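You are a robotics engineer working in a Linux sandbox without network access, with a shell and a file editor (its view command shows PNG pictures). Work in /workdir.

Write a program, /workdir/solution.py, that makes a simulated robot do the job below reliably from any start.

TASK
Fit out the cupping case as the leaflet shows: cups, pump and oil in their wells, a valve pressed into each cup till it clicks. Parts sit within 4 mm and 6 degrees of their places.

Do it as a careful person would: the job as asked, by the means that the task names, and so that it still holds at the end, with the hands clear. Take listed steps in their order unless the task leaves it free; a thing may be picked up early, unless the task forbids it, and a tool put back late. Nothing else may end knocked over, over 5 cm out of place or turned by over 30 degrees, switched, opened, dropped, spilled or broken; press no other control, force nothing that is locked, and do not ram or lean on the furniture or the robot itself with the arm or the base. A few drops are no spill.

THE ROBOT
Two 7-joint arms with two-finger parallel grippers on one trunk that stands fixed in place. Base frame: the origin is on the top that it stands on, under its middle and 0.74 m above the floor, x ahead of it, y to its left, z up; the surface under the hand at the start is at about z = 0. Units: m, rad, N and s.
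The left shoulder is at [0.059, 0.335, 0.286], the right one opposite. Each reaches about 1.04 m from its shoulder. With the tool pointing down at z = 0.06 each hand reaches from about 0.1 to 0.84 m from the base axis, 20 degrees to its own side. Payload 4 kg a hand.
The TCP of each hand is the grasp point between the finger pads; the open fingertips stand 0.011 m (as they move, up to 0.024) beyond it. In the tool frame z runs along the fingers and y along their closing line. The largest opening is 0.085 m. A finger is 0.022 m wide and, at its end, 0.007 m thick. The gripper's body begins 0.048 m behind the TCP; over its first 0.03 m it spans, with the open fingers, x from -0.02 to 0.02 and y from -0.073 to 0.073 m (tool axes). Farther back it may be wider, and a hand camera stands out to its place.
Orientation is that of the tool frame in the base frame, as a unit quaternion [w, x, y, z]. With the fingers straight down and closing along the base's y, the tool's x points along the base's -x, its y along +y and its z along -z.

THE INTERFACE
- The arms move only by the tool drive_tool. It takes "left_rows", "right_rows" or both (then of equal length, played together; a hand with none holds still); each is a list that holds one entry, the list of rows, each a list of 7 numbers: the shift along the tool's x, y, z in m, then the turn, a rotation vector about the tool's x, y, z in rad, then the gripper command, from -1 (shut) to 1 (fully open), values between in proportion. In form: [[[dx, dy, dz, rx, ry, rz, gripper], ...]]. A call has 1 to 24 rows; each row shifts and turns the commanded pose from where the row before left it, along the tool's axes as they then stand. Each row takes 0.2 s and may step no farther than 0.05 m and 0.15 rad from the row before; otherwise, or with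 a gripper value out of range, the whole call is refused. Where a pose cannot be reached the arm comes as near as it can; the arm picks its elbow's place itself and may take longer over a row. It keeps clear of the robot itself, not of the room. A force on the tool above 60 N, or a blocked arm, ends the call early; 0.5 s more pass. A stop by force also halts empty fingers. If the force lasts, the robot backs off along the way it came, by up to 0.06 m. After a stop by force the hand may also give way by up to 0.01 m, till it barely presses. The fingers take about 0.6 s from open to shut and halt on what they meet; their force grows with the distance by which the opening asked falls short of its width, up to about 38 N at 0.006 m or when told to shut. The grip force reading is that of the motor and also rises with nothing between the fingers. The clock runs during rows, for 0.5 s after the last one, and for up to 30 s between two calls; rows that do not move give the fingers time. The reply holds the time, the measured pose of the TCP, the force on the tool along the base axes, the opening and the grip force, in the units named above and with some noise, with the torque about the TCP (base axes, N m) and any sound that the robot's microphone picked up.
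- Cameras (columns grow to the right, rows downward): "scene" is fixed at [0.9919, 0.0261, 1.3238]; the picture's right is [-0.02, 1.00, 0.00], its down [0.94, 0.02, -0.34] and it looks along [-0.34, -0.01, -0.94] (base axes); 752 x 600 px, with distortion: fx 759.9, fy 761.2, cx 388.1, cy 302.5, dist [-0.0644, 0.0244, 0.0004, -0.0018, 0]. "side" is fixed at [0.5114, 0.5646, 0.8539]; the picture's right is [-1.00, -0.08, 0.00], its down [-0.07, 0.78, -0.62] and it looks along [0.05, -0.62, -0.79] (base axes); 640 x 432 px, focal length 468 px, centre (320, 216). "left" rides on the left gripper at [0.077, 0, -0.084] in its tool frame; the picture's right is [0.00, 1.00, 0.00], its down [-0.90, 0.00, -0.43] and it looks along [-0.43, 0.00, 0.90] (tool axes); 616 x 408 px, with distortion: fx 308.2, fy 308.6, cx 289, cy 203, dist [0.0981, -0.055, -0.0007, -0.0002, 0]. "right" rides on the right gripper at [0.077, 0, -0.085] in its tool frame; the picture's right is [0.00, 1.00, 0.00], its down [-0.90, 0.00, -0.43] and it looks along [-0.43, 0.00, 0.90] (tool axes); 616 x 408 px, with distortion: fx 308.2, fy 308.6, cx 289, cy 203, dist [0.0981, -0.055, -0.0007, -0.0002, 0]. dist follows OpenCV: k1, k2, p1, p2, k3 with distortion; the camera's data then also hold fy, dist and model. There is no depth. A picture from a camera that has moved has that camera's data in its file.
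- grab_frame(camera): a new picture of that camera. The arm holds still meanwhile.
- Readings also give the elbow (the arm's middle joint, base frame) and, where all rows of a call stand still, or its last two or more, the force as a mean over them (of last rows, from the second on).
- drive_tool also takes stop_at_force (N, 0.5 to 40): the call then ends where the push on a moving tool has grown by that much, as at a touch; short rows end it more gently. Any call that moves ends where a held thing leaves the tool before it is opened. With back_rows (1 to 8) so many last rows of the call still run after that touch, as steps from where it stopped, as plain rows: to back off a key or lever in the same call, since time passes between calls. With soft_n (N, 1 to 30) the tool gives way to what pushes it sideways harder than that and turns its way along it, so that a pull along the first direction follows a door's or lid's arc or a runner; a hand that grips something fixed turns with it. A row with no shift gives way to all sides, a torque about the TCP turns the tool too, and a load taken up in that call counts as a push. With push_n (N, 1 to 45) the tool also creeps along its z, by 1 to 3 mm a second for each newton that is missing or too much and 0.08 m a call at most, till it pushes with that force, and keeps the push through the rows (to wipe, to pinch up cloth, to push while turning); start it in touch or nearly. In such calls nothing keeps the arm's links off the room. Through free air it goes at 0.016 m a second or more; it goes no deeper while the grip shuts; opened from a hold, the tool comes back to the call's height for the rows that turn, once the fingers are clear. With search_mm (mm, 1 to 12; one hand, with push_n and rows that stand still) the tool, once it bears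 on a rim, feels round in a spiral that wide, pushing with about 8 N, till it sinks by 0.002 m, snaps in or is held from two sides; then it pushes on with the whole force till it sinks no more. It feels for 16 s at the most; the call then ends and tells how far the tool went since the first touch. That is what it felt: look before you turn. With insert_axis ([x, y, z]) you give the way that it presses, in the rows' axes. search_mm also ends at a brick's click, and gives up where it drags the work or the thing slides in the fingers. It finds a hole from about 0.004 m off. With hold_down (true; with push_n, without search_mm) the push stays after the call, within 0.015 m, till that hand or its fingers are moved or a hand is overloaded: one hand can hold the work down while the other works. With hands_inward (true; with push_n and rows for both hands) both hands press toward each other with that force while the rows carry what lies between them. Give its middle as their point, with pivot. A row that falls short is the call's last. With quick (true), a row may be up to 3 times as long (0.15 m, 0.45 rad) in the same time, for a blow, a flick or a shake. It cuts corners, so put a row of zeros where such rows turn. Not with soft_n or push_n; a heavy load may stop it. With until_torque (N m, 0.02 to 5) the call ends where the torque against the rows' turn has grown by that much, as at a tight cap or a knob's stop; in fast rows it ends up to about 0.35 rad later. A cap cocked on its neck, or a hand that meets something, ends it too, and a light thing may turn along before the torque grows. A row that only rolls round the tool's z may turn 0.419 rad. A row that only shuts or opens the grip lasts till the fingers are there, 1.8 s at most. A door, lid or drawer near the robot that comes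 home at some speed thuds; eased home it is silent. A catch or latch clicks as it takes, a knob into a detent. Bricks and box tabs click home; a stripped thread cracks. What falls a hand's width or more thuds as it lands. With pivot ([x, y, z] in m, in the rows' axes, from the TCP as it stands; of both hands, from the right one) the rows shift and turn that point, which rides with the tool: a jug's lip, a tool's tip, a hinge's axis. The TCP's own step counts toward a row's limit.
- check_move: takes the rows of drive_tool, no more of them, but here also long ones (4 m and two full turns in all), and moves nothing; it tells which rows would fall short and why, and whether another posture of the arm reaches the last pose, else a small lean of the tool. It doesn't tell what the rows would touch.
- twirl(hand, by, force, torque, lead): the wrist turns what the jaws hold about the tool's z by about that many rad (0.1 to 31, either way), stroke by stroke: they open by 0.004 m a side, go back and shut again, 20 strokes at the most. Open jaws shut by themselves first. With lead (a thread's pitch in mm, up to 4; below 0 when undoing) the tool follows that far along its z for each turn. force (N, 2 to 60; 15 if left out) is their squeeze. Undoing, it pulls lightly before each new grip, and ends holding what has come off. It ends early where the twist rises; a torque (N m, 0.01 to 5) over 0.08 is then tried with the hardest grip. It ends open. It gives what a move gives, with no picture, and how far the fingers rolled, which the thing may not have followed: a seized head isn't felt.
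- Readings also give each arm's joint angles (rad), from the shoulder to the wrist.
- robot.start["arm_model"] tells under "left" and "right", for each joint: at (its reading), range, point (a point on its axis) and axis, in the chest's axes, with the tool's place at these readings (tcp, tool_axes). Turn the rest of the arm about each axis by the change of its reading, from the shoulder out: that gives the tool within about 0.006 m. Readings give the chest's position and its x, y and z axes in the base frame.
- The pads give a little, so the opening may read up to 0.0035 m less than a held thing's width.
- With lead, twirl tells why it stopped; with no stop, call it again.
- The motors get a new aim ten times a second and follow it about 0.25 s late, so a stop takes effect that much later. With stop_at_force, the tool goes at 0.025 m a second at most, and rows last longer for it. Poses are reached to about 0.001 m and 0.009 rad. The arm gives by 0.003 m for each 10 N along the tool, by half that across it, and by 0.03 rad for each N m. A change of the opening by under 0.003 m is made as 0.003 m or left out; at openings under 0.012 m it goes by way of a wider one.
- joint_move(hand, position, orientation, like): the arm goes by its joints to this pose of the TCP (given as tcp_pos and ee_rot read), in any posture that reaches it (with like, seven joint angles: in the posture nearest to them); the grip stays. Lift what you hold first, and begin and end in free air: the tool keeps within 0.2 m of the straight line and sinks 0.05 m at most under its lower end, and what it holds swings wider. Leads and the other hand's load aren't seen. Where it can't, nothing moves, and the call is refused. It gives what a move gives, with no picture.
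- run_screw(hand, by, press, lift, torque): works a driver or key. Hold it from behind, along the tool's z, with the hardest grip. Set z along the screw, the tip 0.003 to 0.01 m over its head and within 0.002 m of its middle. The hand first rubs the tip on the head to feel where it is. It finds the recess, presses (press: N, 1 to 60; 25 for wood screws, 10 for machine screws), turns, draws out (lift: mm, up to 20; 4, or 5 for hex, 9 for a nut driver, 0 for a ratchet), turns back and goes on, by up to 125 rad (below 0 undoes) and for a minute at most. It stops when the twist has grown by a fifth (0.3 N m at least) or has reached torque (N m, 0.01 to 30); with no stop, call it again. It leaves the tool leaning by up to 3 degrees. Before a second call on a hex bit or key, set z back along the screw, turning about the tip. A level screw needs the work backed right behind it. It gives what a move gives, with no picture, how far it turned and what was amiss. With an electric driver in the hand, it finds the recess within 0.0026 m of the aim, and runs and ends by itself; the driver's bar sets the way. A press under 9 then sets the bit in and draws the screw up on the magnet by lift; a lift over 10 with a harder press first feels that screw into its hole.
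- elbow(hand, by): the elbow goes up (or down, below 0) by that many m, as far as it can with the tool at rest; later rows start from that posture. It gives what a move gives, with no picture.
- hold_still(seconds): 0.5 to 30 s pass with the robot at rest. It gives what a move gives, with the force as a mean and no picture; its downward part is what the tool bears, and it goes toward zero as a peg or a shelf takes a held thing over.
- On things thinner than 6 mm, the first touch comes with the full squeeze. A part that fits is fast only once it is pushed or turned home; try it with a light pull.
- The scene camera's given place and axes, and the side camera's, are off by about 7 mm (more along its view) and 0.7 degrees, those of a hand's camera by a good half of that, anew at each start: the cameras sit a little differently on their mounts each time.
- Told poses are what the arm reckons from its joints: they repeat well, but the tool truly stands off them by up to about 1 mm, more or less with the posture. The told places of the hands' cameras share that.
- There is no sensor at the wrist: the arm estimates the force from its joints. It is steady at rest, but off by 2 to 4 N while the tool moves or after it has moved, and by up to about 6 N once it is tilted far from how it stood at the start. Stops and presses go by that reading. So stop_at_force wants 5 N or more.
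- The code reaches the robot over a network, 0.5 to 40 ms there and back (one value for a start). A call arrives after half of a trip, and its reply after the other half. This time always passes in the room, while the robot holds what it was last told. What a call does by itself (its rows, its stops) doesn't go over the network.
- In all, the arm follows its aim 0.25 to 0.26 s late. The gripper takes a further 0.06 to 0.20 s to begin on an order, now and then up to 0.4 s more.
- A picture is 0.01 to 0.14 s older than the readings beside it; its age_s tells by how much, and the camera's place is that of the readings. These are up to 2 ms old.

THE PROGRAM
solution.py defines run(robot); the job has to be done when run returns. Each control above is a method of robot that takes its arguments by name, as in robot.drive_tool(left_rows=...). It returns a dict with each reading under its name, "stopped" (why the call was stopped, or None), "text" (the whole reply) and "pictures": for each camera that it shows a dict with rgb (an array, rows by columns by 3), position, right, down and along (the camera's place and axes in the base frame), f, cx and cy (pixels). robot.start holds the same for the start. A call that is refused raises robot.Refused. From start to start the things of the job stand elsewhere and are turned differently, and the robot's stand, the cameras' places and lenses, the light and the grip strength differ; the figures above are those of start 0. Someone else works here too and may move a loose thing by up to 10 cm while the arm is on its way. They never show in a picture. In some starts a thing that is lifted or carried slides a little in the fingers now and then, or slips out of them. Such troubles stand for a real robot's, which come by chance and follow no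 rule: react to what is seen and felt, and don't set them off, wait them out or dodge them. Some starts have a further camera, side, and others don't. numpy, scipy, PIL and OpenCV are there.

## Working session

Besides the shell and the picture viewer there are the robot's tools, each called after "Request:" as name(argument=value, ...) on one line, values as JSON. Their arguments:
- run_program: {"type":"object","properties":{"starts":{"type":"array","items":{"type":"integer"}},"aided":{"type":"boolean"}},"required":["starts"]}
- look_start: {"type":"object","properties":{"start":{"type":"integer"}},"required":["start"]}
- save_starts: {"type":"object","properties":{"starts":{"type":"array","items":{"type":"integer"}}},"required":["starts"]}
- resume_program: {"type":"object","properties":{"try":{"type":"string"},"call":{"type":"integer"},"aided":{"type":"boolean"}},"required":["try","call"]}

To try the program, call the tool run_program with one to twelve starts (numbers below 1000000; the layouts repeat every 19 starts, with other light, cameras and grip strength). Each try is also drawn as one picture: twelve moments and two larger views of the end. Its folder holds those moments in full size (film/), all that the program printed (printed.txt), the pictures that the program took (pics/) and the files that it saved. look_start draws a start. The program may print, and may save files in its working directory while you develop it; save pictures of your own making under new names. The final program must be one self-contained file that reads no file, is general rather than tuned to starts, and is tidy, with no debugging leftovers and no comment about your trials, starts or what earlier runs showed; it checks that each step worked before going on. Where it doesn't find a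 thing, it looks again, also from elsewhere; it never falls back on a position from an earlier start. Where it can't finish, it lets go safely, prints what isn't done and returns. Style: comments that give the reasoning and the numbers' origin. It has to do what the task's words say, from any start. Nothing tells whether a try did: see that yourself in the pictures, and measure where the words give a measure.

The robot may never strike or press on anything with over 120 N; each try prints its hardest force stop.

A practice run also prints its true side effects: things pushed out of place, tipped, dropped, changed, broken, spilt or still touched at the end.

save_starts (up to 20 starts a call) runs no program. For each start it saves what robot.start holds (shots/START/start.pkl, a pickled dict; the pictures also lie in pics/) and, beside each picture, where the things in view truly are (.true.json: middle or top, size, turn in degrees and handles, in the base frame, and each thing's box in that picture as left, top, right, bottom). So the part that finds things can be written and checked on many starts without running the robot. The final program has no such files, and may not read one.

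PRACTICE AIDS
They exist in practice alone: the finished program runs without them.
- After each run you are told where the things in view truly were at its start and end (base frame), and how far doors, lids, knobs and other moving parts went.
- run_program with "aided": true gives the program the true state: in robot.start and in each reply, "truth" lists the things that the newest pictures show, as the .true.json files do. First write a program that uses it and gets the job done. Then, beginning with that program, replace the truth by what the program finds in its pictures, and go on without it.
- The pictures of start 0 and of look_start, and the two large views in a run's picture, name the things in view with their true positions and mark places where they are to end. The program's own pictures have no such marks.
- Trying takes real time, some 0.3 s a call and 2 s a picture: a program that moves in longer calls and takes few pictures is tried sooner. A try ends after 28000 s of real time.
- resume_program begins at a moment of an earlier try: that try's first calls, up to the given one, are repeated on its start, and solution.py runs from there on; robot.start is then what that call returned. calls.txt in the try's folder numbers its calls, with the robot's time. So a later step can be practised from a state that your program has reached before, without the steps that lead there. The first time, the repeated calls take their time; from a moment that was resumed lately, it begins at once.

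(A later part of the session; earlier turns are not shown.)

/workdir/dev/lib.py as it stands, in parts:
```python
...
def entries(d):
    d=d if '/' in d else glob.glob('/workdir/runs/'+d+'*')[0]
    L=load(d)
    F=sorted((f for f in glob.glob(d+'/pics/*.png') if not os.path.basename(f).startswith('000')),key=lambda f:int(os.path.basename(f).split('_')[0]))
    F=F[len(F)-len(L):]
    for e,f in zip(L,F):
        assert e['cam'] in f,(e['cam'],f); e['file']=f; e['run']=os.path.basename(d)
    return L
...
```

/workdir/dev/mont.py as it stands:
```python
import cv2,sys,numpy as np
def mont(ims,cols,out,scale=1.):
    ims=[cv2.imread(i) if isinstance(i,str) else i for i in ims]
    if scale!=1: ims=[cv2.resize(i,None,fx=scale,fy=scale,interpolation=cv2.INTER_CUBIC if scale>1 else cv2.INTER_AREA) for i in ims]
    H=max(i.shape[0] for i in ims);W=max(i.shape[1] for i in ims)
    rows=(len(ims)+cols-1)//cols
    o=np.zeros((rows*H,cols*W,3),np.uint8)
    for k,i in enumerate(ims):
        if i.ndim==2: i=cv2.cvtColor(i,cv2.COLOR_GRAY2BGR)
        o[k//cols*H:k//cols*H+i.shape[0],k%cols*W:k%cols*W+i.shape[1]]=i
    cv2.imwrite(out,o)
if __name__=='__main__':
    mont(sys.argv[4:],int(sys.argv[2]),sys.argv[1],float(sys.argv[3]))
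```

```bash
cd /workdir && cat src/50_arm.py src/60_plan.py
```

```text
# ----------------------------------------------------------------------------------------------
# The arms
# ----------------------------------------------------------------------------------------------

class Trouble(Exception):
    """A step did not go as planned."""


class Stance:
    """A pose of the tool with a level closing line. The heading is that of the camera's side and
    is not wrapped, so it tells which way round the wrist is wound; pitch raises that side."""

    def __init__(self, pos, heading, pitch=0.0):
        self.pos, self.heading, self.pitch = np.array(pos, float), heading, pitch

    @property
    def pose(self):
        x = np.cos(self.pitch) * level(self.heading) + np.sin(self.pitch) * UP
        y = level(self.heading - np.pi / 2)
        return Pose(self.pos, np.column_stack([x, y, np.cross(x, y)]))

    def shifted(self, shift):
        return Stance(self.pos + shift, self.heading, self.pitch)

    def at_height(self, z):
        return self.shifted((z - self.pos[2]) * UP)

    def toward(self, other, share):
        return Stance(self.pos + share * (other.pos - self.pos),
                      self.heading + share * (other.heading - self.heading),
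                      self.pitch + share * (other.pitch - self.pitch))


def box_points(low, high, step):
    """Points on the faces of a box."""
    axes = [np.linspace(a, b, int(np.ceil((b - a) / step)) + 1) for a, b in zip(low, high)]
    points = np.stack(np.meshgrid(*axes), -1).reshape(-1, 3)
    return points[((points == low) | (points == high)).any(1)]


# Palm and wrist, the camera's bracket and the boxes on either side, in the tool's frame.
HAND_BODY = np.vstack([box_points(low, high, 0.015) for low, high in (
    ((-0.020, -0.045, -0.078), (0.020, 0.045, -0.048)), ((-0.046, -0.046, -0.300), (0.046, 0.046, -0.078)),
    ((0.046, -0.030, -0.115), (0.100, 0.030, -0.066)), ((-0.072, -0.030, -0.125), (-0.046, 0.030, -0.068)),
    ((0.046, -0.048, -0.210), (0.090, 0.048, -0.130)))])


def hand_points(opening):
    """Points on the hand in the tool's frame. A finger thickens from its tip to its knuckle."""
    gap, tip = opening / 2, finger_tip(opening)
    stations = (0.0, 0.018, 0.045, 0.058, 0.085)
    outer = (gap + 0.0075, gap + 0.014, gap + 0.032, max(gap + 0.032, 0.05), max(gap + 0.032, 0.062))
    half_width = (0.011, 0.0135, 0.0195, 0.0195, 0.0195)
    back, across, out = (a.ravel() for a in np.meshgrid(
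        np.linspace(0, 0.085, 18), np.linspace(-1, 1, 5), np.linspace(0, 1, 4)))
    finger = np.c_[across * np.interp(back, stations, half_width),
                   gap + out * (np.interp(back, stations, outer) - gap), tip - back]
    return np.vstack([finger, finger * (1, -1, 1), HAND_BODY])


class Arm:
    UPPER, FORE, HAND = 0.4208, 0.3143, 0.309  # shoulder to elbow to wrist to TCP (arm model)
    WIDEST = 0.085
    STEP, TWIST = 0.035, 0.135                 # per row, safely inside the limits of drive_tool
    TOUCH = 6.0                                # N; the force reading alone wanders by up to 4

    def __init__(self, robot, name):
        self.robot, self.name = robot, name
        self.side = 1 if name == "left" else -1
        joints = robot.start["arm_model"][name]["point"]
        self.shoulder = robot.start["chest position"] + np.array([*joints[0][:2], joints[1][2]])
        self.mount = np.zeros(6)
        self.asked = self.WIDEST
        self.load = None    # the Part in the fingers, in the tool's frame
        self.sounds = []
        self.read(robot.start)
        self.adopt()

    def read(self, reply):
        w, x, y, z = reply[self.name + "_ee_rot"]
        self.pose = Pose(reply[self.name + "_tcp_pos"], Rotation.from_quat((x, y, z, w)).as_matrix())
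        self.force = np.array(reply[self.name + "_force"])
        self.opening = reply[self.name + "_opening"]
        self.grip_force = reply[self.name + "_grasp_force"]
        self.joints = reply[self.name + "_joint angles"]
        self.elbow = np.array(reply[self.name + "_elbow"])
        if reply.get("heard"):
            self.sounds.append(str(reply["heard"]))

    def adopt(self):
        """Count further rows from the measured pose. (Rows chain from the commanded one, which
        the robot doesn't tell; so it is kept here.)"""
        self.command = self.pose
        wound = self.azimuth(self.pose.pos) - self.side * self.joints[6]
        heading = wound + wrap(bearing(self.pose.rot[:, 1]) + np.pi / 2 - wound)
        self.stance = Stance(self.pose.pos, heading, np.arcsin(self.pose.rot[2, 0]))

    def azimuth(self, pos):
        return bearing(pos - self.shoulder)

    def strain(self, stance):
        """0 for an easy stance, rising toward the joints' limits, infinite close to them.
        The elbow is taken to stand straight up, as it must to clear the leaflet."""
        pose = stance.pose
        reach = pose.pos - self.HAND * pose.axis - self.shoulder
        length, azimuth = np.linalg.norm(reach), bearing(reach)
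        if not 0.258 < length < 0.722:   # the elbow folds to 0.243 and stretches to 0.735
            return np.inf
        lift = np.arcsin(reach[2] / length) + np.arccos(
            (self.UPPER ** 2 + length ** 2 - self.FORE ** 2) / (2 * self.UPPER * length))
        forearm = unit(reach - self.UPPER * (np.cos(lift) * level(azimuth) + np.sin(lift) * UP))
        hinge = unit(np.cross(forearm, pose.axis))
        bend = np.arccos(forearm @ pose.axis)
        roll = np.arccos(np.clip(hinge @ level(azimuth + np.pi / 2), -1, 1))
        wound = stance.heading - azimuth
        twist = wound + wrap(np.arctan2(np.cross(hinge, pose.rot[:, 1]) @ pose.axis, -hinge @ pose.rot[:, 1]) - wound)
        # Each measure with the value from which it counts and the one that it may not reach.
        shares = [(value - easy) / (limit - easy) for value, easy, limit in (
            (length, 0.62, 0.722), (length, 0.30, 0.258), (bend, 1.7, 1.98), (bend, 0.4, 0.15),
            (roll, 0.5, 1.3), (abs(twist), 1.2, 2.6), (abs(azimuth), 1.6, 2.0))]
        return np.inf if max(shares) >= 1 else float(np.sum(np.maximum(shares, 0) ** 2))

    def drive(self, rows, **options):
        """Play up to 24 rows; tell whether they ran to their end."""
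        grip = float(np.clip(2 * self.asked / self.WIDEST - 1, -1, 1))
        reply = self.robot.drive_tool(**{self.name + "_rows": [[[*map(float, row), grip] for row in rows]]}, **options)
        self.read(reply)
        return not reply["stopped"] and not any("out of reach" in key for key in reply)

    def follow(self, stances, step=STEP, **options):
        """Go through these stances in straight lines; tell whether the tool got to the last."""
        way, last = [], self.stance
        for stance in stances:
            count = int(np.ceil(max(np.linalg.norm(stance.pos - last.pos) / step, 1e-6,
                                    np.hypot(stance.heading - last.heading, stance.pitch - last.pitch) / self.TWIST)))
            way += [last.toward(stance, (k + 1) / count) for k in range(count)]
            last = stance
        for first in range(0, len(way), 24):
            batch = way[first:first + 24]
            poses = [self.command] + [stance.pose for stance in batch]
            steps = [a.inverse() @ b for a, b in zip(poses, poses[1:])]
            if not self.drive([[*s.pos, *Rotation.from_matrix(s.rot).as_rotvec()] for s in steps], **options):
                self.adopt()
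                return False
            self.command, self.stance = poses[-1], batch[-1]
        return True

    def move(self, *stances, step=STEP):
        """A move through free air, on which nothing should happen."""
        arrived = self.follow(stances, step)
        if self.load and not self.holding():
            raise Trouble(f"the {self.load.kind.name} slipped from the fingers")
        if not arrived:
            raise Trouble(f"the {self.name} arm was stopped on its way")
        # The arm misses each aim by up to 1 mm at random, so only a quarter of the miss is put
        # down to an error in the pose that the rows are counted from.
        miss = self.command.inverse() @ self.pose
        self.command = self.command @ Pose(miss.pos / 4, turn(Rotation.from_matrix(miss.rot).as_rotvec() / 4))

    def feel(self, stance, step=0.005):
        """Go slowly toward a stance and stop at a touch; tell whether there was one."""
        return not self.follow([stance], step, stop_at_force=self.TOUCH)

    def grip(self, opening):
        self.asked = float(np.clip(opening, 0, self.WIDEST))
        self.drive([np.zeros(6)] * 2)

    def holding(self):
        """Empty fingers close to the opening asked; a part keeps them near its own width."""
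        kind = self.load.kind
        return abs(self.opening - kind.width) < 0.0035 and self.opening > self.asked + 0.4 * kind.squeeze

    def look(self):
        picture = self.robot.grab_frame(camera=self.name)["pictures"][self.name]
        return View(picture, self.pose, self.opening, self.mount)

    def rest(self):
        """Out to its own side and high, where it hides nothing and is in nobody's way."""
        azimuth = 0.55 * self.side
        return Stance(self.shoulder * (1, 1, 0) + 0.40 * level(azimuth) + 0.38 * UP, azimuth)

    def unfold(self):
        """From the start posture, which may have the shoulder flipped over and the wrist wound up,
        go to rest with the elbow straight up. A joint move may sink by 0.05 m, so it begins well
        above the leaflet."""
        rest = self.rest()
        self.follow([self.stance.at_height(rest.pos[2])])
        x, y, z, w = Rotation.from_matrix(rest.pose.rot).as_quat()
        try:
            self.read(self.robot.joint_move(hand=self.name, position=rest.pos.tolist(), orientation=[w, x, y, z],
                                            like=[-0.55, 0.2, 0.0, 1.45, 0.0, 1.5, 0.0]))
            self.adopt()
        except self.robot.Refused:
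            self.move(rest)
            self.read(self.robot.elbow(hand=self.name, by=0.2))
# ----------------------------------------------------------------------------------------------
# Choosing how to hold a part and which way to carry it
# ----------------------------------------------------------------------------------------------

# Heights of the TCP at which the fingertips clear the tallest part, a valve on its cup, and at
# which they clear the leaflet.
LOOK_HEIGHT, HIGH = 0.125, 0.32


class Room:
    """What the hands have to keep clear of."""

    def __init__(self, arms):
        self.case = self.leaflet = None
        self.loose = []     # Parts outside the case, in the base frame
        self.placed = {}    # for each filled seat the Part in it, in the case's frame
        # The posts under the two shoulders and the one under the robot's middle.
        self.posts = [arm.shoulder for arm in arms] + [np.array([0.0, 0.0, 1.0])]

    def in_case(self, part):
        return Part(part.kind, self.case @ part.pose)

    def parts(self):
        return self.loose + [self.in_case(part) for part in self.placed.values()]

    def clearance(self, points, parts, with_case=True):
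        """The least distance of these points from anything. The leaflet's place is known less
        well than the rest, so it gets 1 cm more room."""
        low = points[points[:, 2] < 0.13]
        gaps = [0.05, leaflet_gaps(self.leaflet, points).min() - 0.01]
        gaps += [corner_gap(np.hypot(*(points - post)[:, :2].T) - 0.05, points[:, 2] - post[2] - 0.05).min()
                 for post in self.posts if apart(post, points[0]) < 0.3]
        if len(low):
            gaps += [part.gaps(low).min() for part in parts if apart(part.pose.pos, low[0]) < 0.22]
            if with_case:
                gaps.append(case_gaps(self.case, low).min())
        return min(gaps)

    def route(self, arm, goal):
        """Stances that lead round the shoulder to the goal, no higher than it takes to be clear."""
        start = arm.stance
        body = hand_points(max(arm.opening, arm.asked))
        if arm.load:
            body = np.vstack([body, np.vstack(arm.load.bodies())[::4], arm.load.pose.pos])
        ends = [(apart(s.pos, arm.shoulder), arm.azimuth(s.pos), s.pos[2], s.heading, s.pitch) for s in (start, goal)]
        count = int(max(apart(start.pos, goal.pos) / 0.03, abs(goal.heading - start.heading) / 0.13)) + 2
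        parts = self.parts()
        for floor in np.arange(min(start.pos[2], goal.pos[2]), 0.385, 0.01):
            way = [Stance(arm.shoulder + radius * level(azimuth), heading, pitch).at_height(max(z, floor))
                   for radius, azimuth, z, heading, pitch in np.linspace(*ends, count)]
            if all(self.clearance(stance.pose.apply(body), parts) > 0.01 for stance in way):
                return way + [goal]
        raise Trouble(f"there is no clear way for the {arm.name} arm")

    def vantage(self, arm, point, height, twist=0.0):
        """A stance from which the arm's camera looks at a point, as nearly over it as can be."""
        body, parts = hand_points(arm.WIDEST), self.parts()
        shifts = grid(*[np.linspace(-0.18, 0.18, 13)] * 2, [0.0])
        for shift in shifts[np.argsort(np.linalg.norm(shifts, axis=1))]:
            stance = Stance(point + shift, arm.azimuth(point + shift) + twist).at_height(height)
            if arm.strain(stance) < 0.8 and (height >= HIGH or self.clearance(stance.pose.apply(body), parts) > 0.02):
                return stance
        return None


class Grip:
    """A way to hold a part: with which arm and pitch, and for the pump how far off its middle and
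    which way round."""
    ROOM = 0.007    # between each open finger and the part
    EASE = 0.003    # by how much each finger lets go

    def __init__(self, arm, kind, pitch, offset=0.0, flipped=False):
        self.arm, self.kind, self.pitch, self.offset, self.flipped = arm, kind, pitch, offset, flipped

    def headings(self, pose):
        """The headings at which a part at this pose can be held so."""
        azimuth = self.arm.azimuth(pose.pos)
        if self.kind is PUMP:
            return [azimuth + wrap(bearing(pose.axis) + np.pi * self.flipped - azimuth)]
        return azimuth + np.linspace(-2.4, 2.4, 25)

    def stance(self, pose, heading):
        """The tool's stance round a part at this pose. Pitched, the fingertips' low corner keeps
        its height and the part is taken nearer to it, so that the pads cover as much of it."""
        stance = Stance(pose.pos, heading, self.pitch)
        toward_low = min(0.005, 0.012 * abs(self.pitch))
        on_tips = np.array([-np.sign(self.pitch) * toward_low, 0.0, finger_tip(self.kind.width)])
        height = self.kind.tips + (0.011 - toward_low) * abs(np.sin(self.pitch))
        return stance.shifted(height * UP + self.offset * pose.axis - stance.pose.rot @ on_tips)

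    def best(self, room, pose, parts, placing, usual=None):
        """The cheapest stance round a part at this pose, and its cost."""
        body = hand_points(2 * (self.kind.radius + (self.EASE if placing else self.ROOM)))
        parts = [part for part in parts if apart(part.pose.pos, pose.pos) > 0.008]  # not a valve's own cup
        options = []
        for heading in self.headings(pose):
            stance = self.stance(pose, heading)
            strain = max(self.arm.strain(stance), self.arm.strain(stance.at_height(LOOK_HEIGHT)))
            options.append((strain + (0 if usual is None else 0.1 * abs(heading - usual)), stance))
        least, chosen = np.inf, None
        for cost, stance in sorted(options, key=lambda option: option[0]):
            if cost >= least:
                break
            gap = room.clearance(stance.pose.apply(body), parts, with_case=not placing)
            cost += 4 * max(0, 1 - gap / 0.014) ** 2 if gap > 0.001 else np.inf
            if cost < least:
                least, chosen = cost, stance
        return least, chosen


def grips(arms, kind):
    """The ways to hold a kind of part, each with its cost, plain ones first."""
    if kind is PUMP:
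        ways = [(3 * abs(pitch) + 20 * abs(offset), Grip(arm, kind, pitch, offset, flipped))
                for arm in arms for pitch in (0.0, 0.13, -0.13) for offset in (0.0, 0.012, -0.012, -0.025)
                for flipped in (False, True)]
    else:
        ways = [((25 if kind is VALVE else 3) * abs(pitch), Grip(arm, kind, pitch))
                for arm in arms for pitch in (0.0, 0.12, 0.24, 0.36, -0.12, -0.24, -0.36, -0.46)]
    return sorted(ways, key=lambda way: way[0])


def choose_grip(room, arms, busy, part, goal):
    """The grip that best suits both taking the part and setting it down at the goal, and the
    stance for taking it. Changing arms costs a little, so that one arm does a run of parts."""
    others = [other for other in room.parts() if other is not part]
    least, chosen = np.inf, None
    for cost, grip in grips(arms, part.kind):
        cost += 0.5 * (grip.arm is not busy)
        if cost < least:
            taking, stance = grip.best(room, part.pose, others, False)
            if cost + taking < least:
                cost += taking + grip.best(room, goal, others, True)[0]
                if cost < least:
                    least, chosen = cost, (grip, stance)
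    if chosen is None:
        raise Trouble(f"no arm can take the {part.kind.name} to its place")
    return chosen


def choose_part(room, arms, seat):
    """The loose part for a seat. Parts and seats of a kind are paired so that each pair lies
    within one arm's easy reach."""
    def strain(arm, pos):
        return arm.strain(Stance(pos, arm.azimuth(pos)).at_height(0.1))

    parts = [part for part in room.loose if part.kind is seat.kind]
    later = [other for other in SEATS[SEATS.index(seat):] if other.kind is seat.kind and other not in room.placed]
    costs = [[min(9, *(strain(arm, part.pose.pos) + strain(arm, room.in_case(other).pose.pos) for arm in arms))
              for part in parts] for other in later[:len(parts)]]
    return parts[linear_sum_assignment(costs)[1][0]]
```

```bash
cd /workdir && cat src/70_job.py dev/aided.py dev/hook.py dev/build.py dev/resume.py dev/sum.py
```

```text
# ----------------------------------------------------------------------------------------------
# The job
# ----------------------------------------------------------------------------------------------

class Job:
    def __init__(self, robot):
        self.robot = robot
        self.arms = [Arm(robot, "right"), Arm(robot, "left")]
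        self.room = Room(self.arms)
        self.busy = None    # the one arm that is away from its rest

    def use(self, arm):
        if self.busy not in (None, arm):
            self.busy.move(*self.room.route(self.busy, self.busy.rest()))
        self.busy = arm

    def scene(self):
        self.use(None)
        return View(self.robot.grab_frame(camera="scene")["pictures"]["scene"])

    def look_from(self, arm, stance):
        self.use(arm)
        if arm.asked < arm.WIDEST:
            arm.grip(arm.WIDEST)
        arm.move(*self.room.route(arm, stance))
        return arm.look()

    def prepare(self):
        room = self.room
        for arm in self.arms:
            arm.unfold()
        scene = self.scene()
        room.case, _ = find_case(scene)
        room.leaflet, sure = find_leaflet(scene)
        note("scene leaflet", sure, room.leaflet.pos)
        for arm in self.arms[::-1]:
            self.use(arm)
            arm.move(room.vantage(arm, room.case.pos, HIGH))
            views = [arm.look()]
            leaflet, surer = find_leaflet(views[0])
            note("hand leaflet", surer, leaflet.pos)
            if surer > min(sure, 0.7):
                room.leaflet, sure = leaflet, surer
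            if leaflet_gaps(room.leaflet, room.case.apply([seat.pose.pos for seat in SEATS])).min() < 0.01:
                raise Trouble("the leaflet stands over the case")
            for height, twist in ((0.2, -1.6), (0.13, -0.5), (0.2, 0.5), (0.15, 1.6)):
                views.append(self.look_from(arm, room.vantage(arm, room.case.pos, height, twist)))
            arm.mount, room.case = calibrate(views, room.case)
        self.update(scene)

    def update(self, view):
        update_parts(self.room, view)

    def survey(self):
        self.update(self.scene())

    def take(self, seat):
        room, kind = self.room, seat.kind
        for _ in range(4):
            if not any(part.kind is kind for part in room.loose):
                self.survey()
            if not any(part.kind is kind for part in room.loose):
                raise Trouble(f"no {kind.name} is to be seen")
            part = choose_part(room, self.arms, seat)
            grip, stance = choose_grip(room, self.arms, self.busy, part, room.case @ seat.pose)
            arm = grip.arm
            tag("look")
            view = self.look_from(arm, stance.at_height(LOOK_HEIGHT))
            self.update(view)
            seen = [other for other in room.loose if other.kind is kind and apart(other.pose.pos, part.pose.pos) < 0.03]
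            if seen:
                part = min(seen, key=lambda other: apart(other.pose.pos, part.pose.pos))
                stance = grip.best(room, part.pose, room.parts(), False, arm.stance.heading)[1]
                if stance:
                    break
            note("MOVED before look")
        else:
            raise Trouble(f"the {kind.name} is not where it was seen")
        note("grip", arm.name, grip.pitch, grip.offset, "twist", stance.heading - arm.azimuth(stance.pos))
        arm.grip(2 * (kind.radius + grip.ROOM))
        height = kind.radius if kind is PUMP else kind.top
        above = stance.shifted((height - kind.tips + 0.006) * UP)
        arm.move(above.at_height(max(LOOK_HEIGHT, above.pos[2])), above)
        if arm.feel(stance):
            raise Trouble(f"the fingers met something on their way down to the {kind.name}")
        tag("around")
        pose = fit_part([view, arm.look()], part)
        if pose is None or apart(pose.pos, part.pose.pos) > 0.006:
            raise Trouble(f"the {kind.name} is not between the fingers")
        part.pose = pose
        arm.move(grip.stance(pose, stance.heading))
        note("tips", (arm.pose.pos[2] - finger_tip(kind.width) - pose.pos[2]) * 1e3)
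        arm.grip(kind.width - kind.squeeze)
        held = arm.pose.inverse() @ pose
        held.pos[1] = 0.0
        arm.load = Part(kind, held)
        room.loose.remove(part)
        note("gripped", arm.opening, arm.grip_force)
        if not arm.holding():
            raise Trouble(f"the fingers did not close on the {kind.name}")
        tag("gripped")
        arm.look()
        arm.move(arm.stance.shifted(0.03 * UP), step=0.015)
        return grip

    def aim(self, arm, goal, heading):
        """The stance that brings the held part to the goal, however it lies in the fingers."""
        held = arm.load.pose
        x, _, z = held.axis
        pitch = np.arctan(z / x) if arm.load.kind is PUMP else np.arctan2(x, -z)
        stance = Stance(goal.pos, heading, pitch)
        return stance.shifted(-stance.pose.rot @ held.pos)

    def put(self, grip, seat):
        room, arm, kind = self.room, grip.arm, seat.kind
        rise = STEM if kind is VALVE else FOAM_TOP - WELL_FLOOR
        for _ in range(3):
            goal = room.case @ seat.pose
            stance = grip.best(room, goal, room.parts(), True, arm.stance.heading)[1]
            if stance is None:
                raise Trouble(f"the {kind.name}'s place is out of reach")
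            arm.move(*room.route(arm, self.aim(arm, goal, stance.heading).shifted((rise + 0.012) * UP)))
            tag("over")
            view = arm.look()
            arm.load.pose = fit_held(view, arm.load)
            room.case = fit_case(view, room, arm.load)
            if apart((room.case @ seat.pose).pos, goal.pos) < 0.006:
                break
            note("CASE MOVED")
        goal = room.case @ seat.pose
        if kind is VALVE:
            cup = room.in_case(room.placed[SEATS[SEATS.index(seat) - 6]])
            goal = Pose(fit_part([view], cup).apply((0, 0, cup.kind.top - STEM)))
        target = self.aim(arm, goal, grip.headings(goal)[0] if kind is PUMP else stance.heading)
        arm.move(target.shifted((rise + 0.003) * UP))
        tag("near")
        arm.look()
        if kind is VALVE:
            for _ in range(3):
                if self.press(arm, target):
                    break
                note("NO CLICK")
                arm.move(target.shifted((rise + 0.012) * UP), step=0.01)
                tag("over")
                arm.load.pose = fit_held(arm.look(), arm.load)
                target = self.aim(arm, goal, stance.heading)
                arm.move(target.shifted((rise + 0.003) * UP))
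        else:
            # The pump is let go where the fingertips reach the foam.
            last = 0.0035 if kind is PUMP else -0.0015
            touched = arm.feel(target.shifted(last * UP), 0.003)
            note("lowered", touched, (arm.pose.pos - target.pos) * 1e3, arm.force)
            if arm.pose.pos[2] - target.pos[2] > max(last, 0) + 0.003:
                raise Trouble(f"the {kind.name} did not go into its well")
        arm.load = None
        arm.grip(2 * (kind.radius + grip.EASE))
        arm.move(arm.stance.at_height(max(LOOK_HEIGHT, arm.stance.pos[2] + 0.03)), step=0.02)
        room.placed[seat] = Part(kind, seat.pose)
        arm.grip(arm.WIDEST)
        tag("placed")
        arm.look()
        check_placed(room, seat)

    def press(self, arm, target):
        """Push a valve down its cup's neck; tell whether it clicked.

        The arm gives 0.7 mm for each newton, and outward by 0.3 of that, so the aim leads it
        inward; it also yields to side forces. The click comes at 10 to 30 N and may leave the
        valve askew; a push of 30 N with the fingertips on its shoulder then sets it straight.
        """
        arm.sounds.clear()
        idle, inward, yielded = arm.force, -level(arm.azimuth(target.pos)), np.zeros(3)
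        touch = None
        for depth in np.arange(-0.005, 0.046, 0.005):
            give = max(0.0, arm.pose.pos[2] - arm.stance.pos[2]) + 0.003 * (depth > -0.004)
            arm.follow([target.shifted(-depth * UP + 0.3 * give * inward + yielded)], 0.0025)
            push, height = arm.force - idle, arm.pose.pos[2] - target.pos[2]
            note("  press %.1f F%s" % (height * 1e3, push.round(0)), arm.sounds, _vinfo(arm))
            if touch is None and push[2] > 2.5:
                touch = push[2], height
            # A stem in the neck sinks by at least 0.15 mm a newton, one on the rim not at all.
            on_rim = touch and push[2] > touch[0] + 11 and touch[1] - height < 0.0007
            if push[2] > 30 if arm.sounds else push[2] > 46 or on_rim:
                break
            yielded += 0.0003 * push * (1, 1, 0)
        arm.follow([Stance(arm.pose.pos, target.heading, target.pitch).shifted(0.001 * UP)], 0.008)
        return bool(arm.sounds)

    def recover(self):
        arm = self.busy
        if arm:
            arm.load = None
            tag("trouble")
            arm.look()
            arm.follow([arm.stance.at_height(max(LOOK_HEIGHT, arm.stance.pos[2]))])
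            arm.grip(arm.WIDEST)
            arm.look()
        self.survey()

    def run(self):
        self.prepare()
        for seat in SEATS:
            for _ in range(2):
                try:
                    note("==", SEATS.index(seat), seat.kind.name)
                    self.put(self.take(seat), seat)
                    break
                except Trouble as trouble:
                    note("TROUBLE", trouble)
                    self.recover()
        self.scene()


def run(robot):
    try:
        Job(robot).run()
    except Trouble as trouble:
        print("Not done:", trouble)

# ---- aided stand-ins ----
_KN = {'large': LARGE, 'medium': MEDIUM, 'small': SMALL, 'cup valve': VALVE, 'oil': OIL, 'pump': PUMP}
def _tpart(t):
    for k, K in _KN.items():
        if k in t['name']:
            p = Part(K, Pose.along(t['centre'], level(np.radians(t['yaw']))) if K is PUMP else Pose([*t['centre'][:2], t['centre'][2] - K.top / 2])); p.t = t
            return p
def _tparts(view): return [p for p in map(_tpart, view.truth) if p]
def _tcase(view, old):
    for t in view.truth:
        if 'case' in t['name']: return Pose.flat(*t['centre'][:2], np.radians(t['yaw']))
    return old
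def calibrate(views, case): return np.zeros(6), _tcase(views[-1], case)
def fit_case(view, room, load): return _tcase(view, room.case)
def update_parts(room, view):
    found = [p for p in _tparts(view) if case_gaps(room.case, p.pose.pos[None] * (1, 1, 0))[0] > 0 and (p.kind is PUMP or p.t['tilt'] < 20)]
    for p in _tparts(view):
        if p.t['tilt'] > 8: note("   TILTED", p.t)
    keep = [p for p in room.loose if not view.sees(p.pose.pos[None] + 0.02 * UP)[0] and not any(apart(p.pose.pos, q.pose.pos) < 0.01 for q in found)]
    for p in found:
        if room.loose and not any(apart(p.pose.pos, q.pose.pos) < 0.003 for q in room.loose): note("   NEW", p.kind.name, p.pose.pos)
    room.loose = keep + found
def _near(view, kind, pos):
    c = [p for p in _tparts(view) if p.kind is kind]
    return min(c, key=lambda p: np.linalg.norm(p.pose.pos - pos)) if c else None
def fit_part(views, part):
    p = _near(views[-1], part.kind, part.pose.pos)
    return p.pose if p else part.pose
def fit_held(view, load):
    was = view.tool @ load.pose
    p = _near(view, load.kind, was.pos)
    if p is None or np.linalg.norm(p.pose.pos - was.pos) > 0.03:
        note("held: no truth"); return load.pose
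    d = view.tool.local(p.pose.pos) - load.pose.pos
    note("held", "SLID" if np.linalg.norm(d) > 0.0022 or (p.t['tilt'] > 2 and load.kind is not PUMP) else "", d * 1e3, "tilt", p.t['tilt'], p.t['foot_top_z'])
    return Pose(load.pose.pos + d, load.pose.rot)
def check_placed(room, seat):
    class V: truth = _S["truth"]
    case = _tcase(V, room.case); goal = case @ seat.pose
    p = _near(V, seat.kind, goal.pos)
    if p is None: note("placed: no truth"); return
    d = (p.pose.pos - goal.pos) * 1e3
    note("placed", "BAD" if np.abs(d).max() > 2.2 else "", d, "tilt", p.t['tilt'], p.t['yaw'], "case", case.pos[:2])

# ---- dev hook ----
import pickle, sys, time, traceback
_LOG, _CALLS, _S = [], [], dict(tag="", job=None, truth=None, clock=0.0, n=0, seen={})
np.set_printoptions(suppress=True, precision=3, linewidth=200, floatmode="maxprec")
def _vinfo(arm):
    try:
        near = lambda key: min([t for t in _S["truth"] if key in t["name"]], key=lambda t: apart(t["centre"], arm.pose.pos))
        v, u = near("cup valve"), near("vacuum")
        return "v%d/%d c%d" % (v["centre"][2] * 1e3, v["tilt"], u["tilt"])
    except Exception: return ""
def tag(t): _S["tag"] = t
def note(*a):
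    print("[%d %.0f]" % (_S["n"], _S["clock"]), *[round(float(x), 4) if isinstance(x, (float, np.floating)) else x for x in a], file=_S["out"]); _S["out"].flush()
class _Spy:
    def __init__(self, robot): self._r = robot; self.start = robot.start; self.Refused = robot.Refused
    def __getattr__(self, name):
        def call(**k):
            r = getattr(self._r, name)(**k)
            _S["n"] += 1; _S["clock"] = r.get("clock", _S["clock"]); _S["truth"] = r.get("truth")
            ex = {a: b for a, b in r.items() if not a.startswith(("left_", "right_", "chest")) and a not in ("text", "stopped", "clock", "truth", "pictures", "taken") and "joints allow" not in a}
            if ex and not all("changed by as much" in str(b) or a == "heard" and b == "snap" for a, b in ex.items()): note("   reply", ex)
            if name != "grab_frame":
                _CALLS.append(dict(n=_S["n"], name=name, k=k, r={a: b for a, b in r.items() if a not in ("text", "pictures")}))
            else:
                job = _S["job"]; cam = k["camera"]; arm = {a.name: a for a in job.arms}.get(cam); room = job.room
                pr = lambda p: (p.kind.name, p.pose.pos.copy(), p.pose.rot.copy())
                _LOG.append(dict(n=_S["n"], tag=_S["tag"], cam=cam, pic={a: b for a, b in r["pictures"][cam].items() if a != "rgb"}, truth=r.get("truth"),
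                                 p=arm and arm.pose.pos.copy(), R=arm and arm.pose.rot.copy(), w=arm and arm.opening, mount=arm and arm.mount.copy(),
                                 load=arm and arm.load and pr(arm.load), placed={SEATS.index(s): pr(p) for s, p in room.placed.items()},
                                 loose=[pr(p) for p in room.loose], case=room.case and (room.case.pos, room.case.rot), leaflet=room.leaflet and (room.leaflet.pos, room.leaflet.rot)))
            return r
        return call
_init = Job.__init__
def _init2(self, robot): _S["job"] = self; _init(self, robot)
Job.__init__ = _init2
_vinit = View.__init__
def _vinit2(self, *a, **k): _vinit(self, *a, **k); self.truth = _S["truth"]
View.__init__ = _vinit2
_run = run
def run(robot):
    _S["out"] = open("out.txt", "w"); t0 = time.time()
    try: _run(_Spy(robot))
    except Exception:
        traceback.print_exc(file=_S["out"]); print("CRASH")
    note("END real %.0f s, cpu %.0f s" % (time.time() - t0, time.process_time()))
    pickle.dump(_LOG, open("log.pkl", "wb")); pickle.dump(_CALLS, open("calls.pkl", "wb"))
import sys,glob,re
mode=sys.argv[1]
src="\n\n".join(open(f).read().rstrip()+"\n" for f in sorted(glob.glob('/workdir/src/*.py')))
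if mode=='final':
    src="".join(l for l in src.splitlines(True) if not re.match(r'\s*(note|tag)\(',l))
else:
    src+=open('/workdir/dev/hook.py').read()
    for f in sys.argv[2:]: src+=open(f'/workdir/dev/{f}.py').read()
compile(src,'solution.py','exec')
open('/workdir/solution.py','w').write(src);print(len(src.splitlines()),'lines')

# ---- resume from an earlier try: RES = (folder, call, first seat) ----
_KINDS = {k.name: k for k in (*CUPS, VALVE, OIL, PUMP)}
def _restore(job):
    L = pickle.load(open('/workdir/runs/%s/log.pkl' % RES[0], 'rb')); e = [e for e in L if e['n'] <= RES[1]][-1]
    mk = lambda t: Part(_KINDS[t[0]], Pose(t[1], t[2])); room = job.room
    room.case, room.leaflet = Pose(*e['case']), Pose(*e['leaflet'])
    room.loose = [mk(t) for t in e['loose']]; room.placed = {SEATS[i]: mk(t) for i, t in e['placed'].items()}
    for arm in job.arms:
        arm.mount = [x for x in L if x['cam'] == arm.name and x['n'] <= RES[1] + 60][-1]['mount'] if arm.name == e['cam'] else [x for x in L if x['cam'] == arm.name][-1]['mount']
        arm.asked = arm.opening if arm.opening < 0.084 else arm.WIDEST
        if apart(arm.pose.pos, arm.rest().pos) > 0.02: job.busy = arm
    _S['n'] = RES[1]
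_ainit = Arm.__init__
def _ainit2(self, robot, name):
    if name + '_tcp_pos' not in robot.start or 'arm_model' not in robot.start:
        C = [c for c in pickle.load(open('/workdir/runs/%s/calls.pkl' % RES[0], 'rb')) if c['n'] <= RES[1]]
        s0 = pickle.load(open('/workdir/shots/0/start.pkl', 'rb'))
        robot.start = {'arm_model': s0['arm_model'], 'chest position': s0['chest position'], **C[-1]['r'], **robot.start}
    _ainit(self, robot, name)
Arm.__init__ = _ainit2
Job.prepare = _restore
import sys,glob,re
for d in sorted(glob.glob('/workdir/runs/'+sys.argv[1]+'*')):
    T=open(d+'/out.txt').read().splitlines()
    tilts=[re.search(r'tilt (\d+)',l).group(1) for l in T if 'placed' in l and 'tilt' in l]
    print(d.split('/')[-1],T[-1],'tilts',' '.join(tilts))
    for l in T:
        if re.search(r'[A-Z]{3,}|reply|Trace|Error|no truth',l) and 'END' not in l: print('   ',l[:210])
```

```bash
cd /workdir && cat dev/lib.py dev/t_cal.py dev/t_fit.py; ls runs; ls runs/014_start1 | head -20; cat shots/0/pics/000_scene.true.json | head -c 2500
```

```text
import glob,sys,pickle
sys.path.insert(0,'/workdir/dev')
from mont import mont
note=tag=lambda *a:None
for _f in sorted(glob.glob('/workdir/src/*.py')): exec(compile(open(_f).read(),_f,'exec'))
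np.set_printoptions(suppress=True,linewidth=160,precision=4)
def load(d): return pickle.load(open(d+'/log.pkl','rb'))
def mkview(e,mount=np.zeros(6)):
    if e['cam'] in('left','right'): return View(e['pic'],Pose(e['p'],e['R']),e['w'],mount)
    return View(e['pic'])
def draw(view,pts,im=None,k=3,col=(0,0,255)):
    if im is None: im=cv2.resize(view.rgb[...,::-1].astype(np.uint8),None,fx=k,fy=k,interpolation=cv2.INTER_CUBIC)
    for u in view.project(pts): cv2.circle(im,(int(round((u[0]+.5)*k-.5)),int(round((u[1]+.5)*k-.5))),0 if k<3 else 1,col,-1)
    return im
def crop(view,im,p,r,k=3):
    u=(view.project(np.array(p))*k).astype(int);pad=cv2.copyMakeBorder(im,r,r,r,r,0)
    u=np.clip(u,0,[im.shape[1],im.shape[0]])
    return pad[u[1]:u[1]+2*r,u[0]:u[0]+2*r]
sys.path.insert(0,'/workdir');from tab import truth
KN={'large':LARGE,'medium':MEDIUM,'small':SMALL,'cup valve':VALVE,'oil':OIL,'pump':PUMP}
def tpart(t):
    for k,K in KN.items():
        if k in t['name']:
            p=Part(K,Pose.along(t['centre'],level(np.radians(t['yaw']))) if K is PUMP else Pose([*t['centre'][:2],t['foot_top_z'][0]]));p.t=t
            return p
def tget(T,key):
    for t in T:
        if key in t['name']: return Pose.flat(*t['centre'][:2],np.radians(t['yaw']-(90 if key=='leaflet' else 0)))
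def start(s): return pickle.load(open(f'/workdir/shots/{s}/start.pkl','rb'))
def sview(d,cam):
    if cam in('left','right'):
        w,x,y,z=d[cam+'_ee_rot'];return View(d['pictures'][cam],Pose(d[cam+'_tcp_pos'],Rotation.from_quat((x,y,z,w)).as_matrix()),d[cam+'_opening'])
    return View(d['pictures'][cam])

import os
KINDS={k.name:k for k in (*CUPS,VALVE,OIL,PUMP)}
def entries(d):
    d=d if '/' in d else glob.glob('/workdir/runs/'+d+'*')[0]
    L=load(d)
    F=sorted((f for f in glob.glob(d+'/pics/*.png') if not os.path.basename(f).startswith('000')),key=lambda f:int(os.path.basename(f).split('_')[0]))
    F=F[len(F)-len(L):]
    for e,f in zip(L,F):
        assert e['cam'] in f,(e['cam'],f); e['file']=f; e['run']=os.path.basename(d)
    return L
def ev(e,mount=None):
    pic=dict(e['pic'])
    if 'rgb' not in pic: pic['rgb']=cv2.imread(e['file'])[...,::-1]
    if e['cam'] in('left','right'): return View(pic,Pose(e['p'],e['R']),e['w'],np.array(e['mount'] if mount is None else mount))
    return View(pic)
def mk(t): return Part(KINDS[t[0]],Pose(t[1],t[2]))
try: MOUNTS=pickle.load(open('/workdir/dev/mounts.pkl','rb'))
except Exception: MOUNTS={}
def cv(e): return ev(e,MOUNTS.get((e['run'],e['cam'])))
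def zoom(view,centre,half,k,pts=(),gain=1.0):
    u=np.round(view.project(np.array(centre))).astype(int); x0,y0=u-half
    im=cv2.copyMakeBorder(np.clip(view.rgb[...,::-1]*gain,0,255).astype(np.uint8),600,600,600,600,0)[y0+600:y0+600+2*half,x0+600:x0+600+2*half]
    im=cv2.resize(im,None,fx=k,fy=k,interpolation=cv2.INTER_CUBIC)
    for P,col in pts:
        U=P if P.shape[-1]==2 else view.project(P)
        for p in U: cv2.circle(im,(int(round((p[0]-x0+.5)*k-.5)),int(round((p[1]-y0+.5)*k-.5))),1 if k>2 else 0,col,-1)
    return im
def near_truth(e,kind,pos):
    c=[p for p in map(tpart,e['truth']) if p and p.kind is kind]
    return min(c,key=lambda p:np.linalg.norm(p.pose.pos-pos)) if c else None
import re
import sys,time; sys.path.insert(0,'/workdir/dev')
from lib import *
import lib
lib.note=lambda *a:print(*a,end=' ')
M={}
for r in sys.argv[1:]:
  for d in sorted(glob.glob('/workdir/runs/'+r+'*')):
    L=entries(d); tc=tget(L[0]['truth'],'case')
    for cam in('left','right'):
        V=[ev(e,np.zeros(6)) for e in L[:14] if e['cam']==cam and e['tag']==''][:5]
        t=time.time(); c0,sure=find_case(V[0]); t1=time.time()
        m,c,_=calibrate(V,c0); M[os.path.basename(d),cam]=m; M[os.path.basename(d),cam,'case']=(c.pos,c.rot)
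        print(os.path.basename(d),cam,'first %.2f'%sure,((c0.pos-tc.pos)[:2]*1e3).round(1),(m*1e3).round(1),((c.pos-tc.pos)[:2]*1e3).round(1),round(np.degrees(wrap(bearing(c.rot[:,0])-bearing(tc.rot[:,0]))),1),'%.1f %.1f s'%(t1-t,time.time()-t1))
try: M={**pickle.load(open('/workdir/dev/mounts.pkl','rb')),**M}
except Exception: pass
pickle.dump(M,open('/workdir/dev/mounts.pkl','wb'))
import sys; sys.path.insert(0,'/workdir/dev')
from lib import *
import lib
N=[]
lib.note=lambda *a:N.append(a)
def f(a): return ' '.join('%4.1f'%x for x in a)
for r in sys.argv[2:]:
    L=entries('runs/'+r); print(r); placed={}
    for i,e in enumerate(L):
        if e['tag']=='around':
            k=KINDS[L[i+1]['load'][0]]; V=[cv(L[i-1]),cv(e)]; seat=SEATS[len(e['placed'])]
            t=near_truth(e,k,e['p']*(1,1,0)); p=fit_part(V,Part(k,t.pose)); s='%-6s %s part z%4.1f r%.2f'%(k.name[:6],e['cam'][0],N[-1][1][2],N[-1][-1])
            held=cv(L[i+1]).tool.inverse()@p; held.pos[1]=0
            o=L[i+2]; v=cv(o); h=fit_held(v,Part(k,held)); n=N[-1]; s+=' | held %s %3d/%.2f  %s %3d'%(f(n[1]),*n[2],f(n[3][:4]),n[4][0])
            c0=Pose(*MOUNTS[r,e['cam'],'case']); parts=[Part(k,v.tool@h)]+[Part(q.kind,c0@q.pose) for q in SEATS[:len(e['placed'])]]
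            c=fit_case(v,c0,parts); n=N[-1]; s+=' | case %s %3d/%.2f'%(f(n[1][[0,1,3]]),n[2],n[3])
            if k is VALVE:
                q=SEATS[len(e['placed'])-6]; cup=Part(q.kind,c@q.pose)
                pc=fit_part([v.without(b for x in parts if x.kind not in CUPS for b in x.bodies())],cup,True); n=N[-1]
                tv=near_truth(o,VALVE,(v.tool@h).pos); tc=near_truth(o,q.kind,cup.pose.pos)
                s+=' | cup %s %3d/%.2f r%.2f rel err %s'%(f(n[1][:2]),*n[2:],f((v.tool.rot.T@((pc.pos-(v.tool@h).pos)-(tc.pose.pos-tv.pose.pos)))[:2]*1e3))
            if re.search(sys.argv[1],k.name): print(s)
003_start3
004_start0
005_start2
006_start0
006_start2
006_start9
007_start2
008_start2
009_start0
010_start0
011_start0
012_start0
013_start0
014_start1
014_start10
014_start2
014_start5
calls.pkl
calls.txt
film
film.png
log.pkl
out.txt
pics
printed.txt
solution.py
{"time_s": 0.0, "things": [{"name": "cupping case", "centre": [0.476, -0.026, 0.011], "size": [0.29, 0.22, 0.022], "yaw": -31.0, "tilt": 0, "foot_top_z": [0.0, 0.022], "box": [281, 194, 462, 374]}, {"name": "large vacuum cup", "centre": [0.519, -0.366, 0.029], "size": [0.052, 0.052, 0.058], "yaw": -137.0, "tilt": 0, "foot_top_z": [0.0, 0.058], "box": [172, 281, 204, 314]}, {"name": "large vacuum cup", "centre": [0.791, -0.216, 0.033], "size": [0.052, 0.052, 0.058], "yaw": 125.0, "tilt": 0, "foot_top_z": [0.004, 0.062], "box": [240, 431, 274, 464]}, {"name": "medium vacuum cup", "centre": [0.661, -0.308, 0.033], "size": [0.043, 0.043, 0.058], "yaw": 125.0, "tilt": 0, "foot_top_z": [0.004, 0.062], "box": [197, 358, 225, 386]}, {"name": "medium vacuum cup", "centre": [0.68, -0.196, 0.033], "size": [0.043, 0.043, 0.058], "yaw": 125.0, "tilt": 0, "foot_top_z": [0.004, 0.062], "box": [259, 370, 286, 398]}, {"name":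 "small vacuum cup", "centre": [0.726, -0.262, 0.033], "size": [0.034, 0.034, 0.058], "yaw": 125.0, "tilt": 0, "foot_top_z": [0.004, 0.062], "box": [222, 397, 245, 421]}, {"name": "small vacuum cup", "centre": [0.745, -0.15, 0.033], "size": [0.034, 0.034, 0.058], "yaw": 125.0, "tilt": 0, "foot_top_z": [0.004, 0.062], "box": [285, 409, 307, 432]}, {"name": "hand pump", "centre": [0.208, 0.15, 0.017], "size": [0.15, 0.026, 0.026], "yaw": -135.0, "tilt": 5, "foot_top_z": [0.003, 0.031], "box": [435, 128, 495, 183]}, {"name": "glide oil bottle", "centre": [0.245, 0.119, 0.042], "size": [0.03, 0.03, 0.075], "yaw": 17.0, "tilt": 0, "foot_top_z": [0.004, 0.079], "box": [442, 151, 459, 181]}, {"name": "cup valve", "centre": [0.375, 0.198, 0.018], "size": [0.015, 0.015, 0.026], "yaw": 135.0, "tilt": 0, "foot_top_z": [0.005, 0.031], "box": [488, 227, 496, 237]}, {"name": "cup valve", "centre": [0.343, 0.166, 0.018], "size": [0.015, 0.015, 0.026], "yaw": 135.0, "tilt": 0, "foot_top_z": [0.005, 0.031], "box": [470, 212, 478, 222]}, {"name": "cup valve", "centre": [0.339, 0.233, 0.018], "size": [0.015, 0.015, 0.026], "yaw": 135.0, "tilt": 0, "foot_top_z": [0.005, 0.031], "box": [505, 210, 513, 220]}, {"name": "cup valve", "centre": [0.308, 0.202, 0.018], "size": [0.015, 0.015, 0.026], "yaw": 135.0, "tilt": 0, "foot_top_z": [0.005, 0.031], "box": [488, 195, 497, 205]}, {"name": "cup valve", "centre": [0.304, 0.269, 0.018], "size": [0.015, 0.015, 0.026], "yaw": 135.0, "tilt": 0, "foot_top_z": [0.005, 0.031], "box": [522, 195, 532, 205]}, {"name": "cup valve", "centre
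```

View /workdir/start0/pics/000_scene.png

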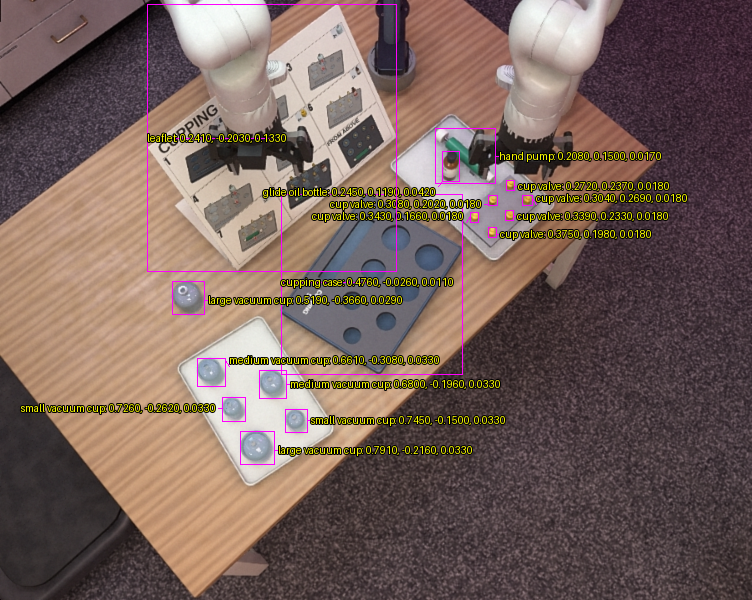

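```bash
cd /workdir && cat dev/mont.py && cat > /tmp/a.py <<'E'
import sys; sys.path.insert(0,'/workdir/dev')
from lib import *
ims=[]
for r in ['014_start1','014_start2','014_start5','014_start10']:
    L=entries('runs/'+r)
    print(r,[(i,e['cam'][0],e['tag']) for i,e in enumerate(L)][:14])
    ims.append(cv2.imread(L[0]['file'])[:600,:752])
cv2.imwrite('/tmp/m.png',np.vstack([np.hstack(ims[:2]),np.hstack(ims[2:])]))
E
python3 /tmp/a.py
```

```text
import cv2,sys,numpy as np
def mont(ims,cols,out,scale=1.):
    ims=[cv2.imread(i) if isinstance(i,str) else i for i in ims]
    if scale!=1: ims=[cv2.resize(i,None,fx=scale,fy=scale,interpolation=cv2.INTER_CUBIC if scale>1 else cv2.INTER_AREA) for i in ims]
    H=max(i.shape[0] for i in ims);W=max(i.shape[1] for i in ims)
    rows=(len(ims)+cols-1)//cols
    o=np.zeros((rows*H,cols*W,3),np.uint8)
    for k,i in enumerate(ims):
        if i.ndim==2: i=cv2.cvtColor(i,cv2.COLOR_GRAY2BGR)
        o[k//cols*H:k//cols*H+i.shape[0],k%cols*W:k%cols*W+i.shape[1]]=i
    cv2.imwrite(out,o)
if __name__=='__main__':
    mont(sys.argv[4:],int(sys.argv[2]),sys.argv[1],float(sys.argv[3]))
014_start1 [(0, 's', ''), (1, 'l', ''), (2, 'l', ''), (3, 'l', ''), (4, 'l', ''), (5, 'l', ''), (6, 'r', ''), (7, 'r', ''), (8, 'r', ''), (9, 'r', ''), (10, 'r', ''), (11, 'r', 'look'), (12, 'r', 'around'), (13, 'r', 'gripped')]
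014_start2 [(0, 's', ''), (1, 'l', ''), (2, 'l', ''), (3, 'l', ''), (4, 'l', ''), (5, 'l', ''), (6, 'r', ''), (7, 'r', ''), (8, 'r', ''), (9, 'r', ''), (10, 'r', ''), (11, 'r', 'look'), (12, 'r', 'around'), (13, 'r', 'gripped')]
014_start5 [(0, 's', ''), (1, 'l', ''), (2, 'l', ''), (3, 'l', ''), (4, 'l', ''), (5, 'l', ''), (6, 'r', ''), (7, 'r', ''), (8, 'r', ''), (9, 'r', ''), (10, 'r', ''), (11, 'r', 'look'), (12, 'r', 'around'), (13, 'r', 'gripped')]
014_start10 [(0, 's', ''), (1, 'l', ''), (2, 'l', ''), (3, 'l', ''), (4, 'l', ''), (5, 'l', ''), (6, 'r', ''), (7, 'r', ''), (8, 'r', ''), (9, 'r', ''), (10, 'r', ''), (11, 'r', 'look'), (12, 'r', 'around'), (13, 'r', 'gripped')]
```

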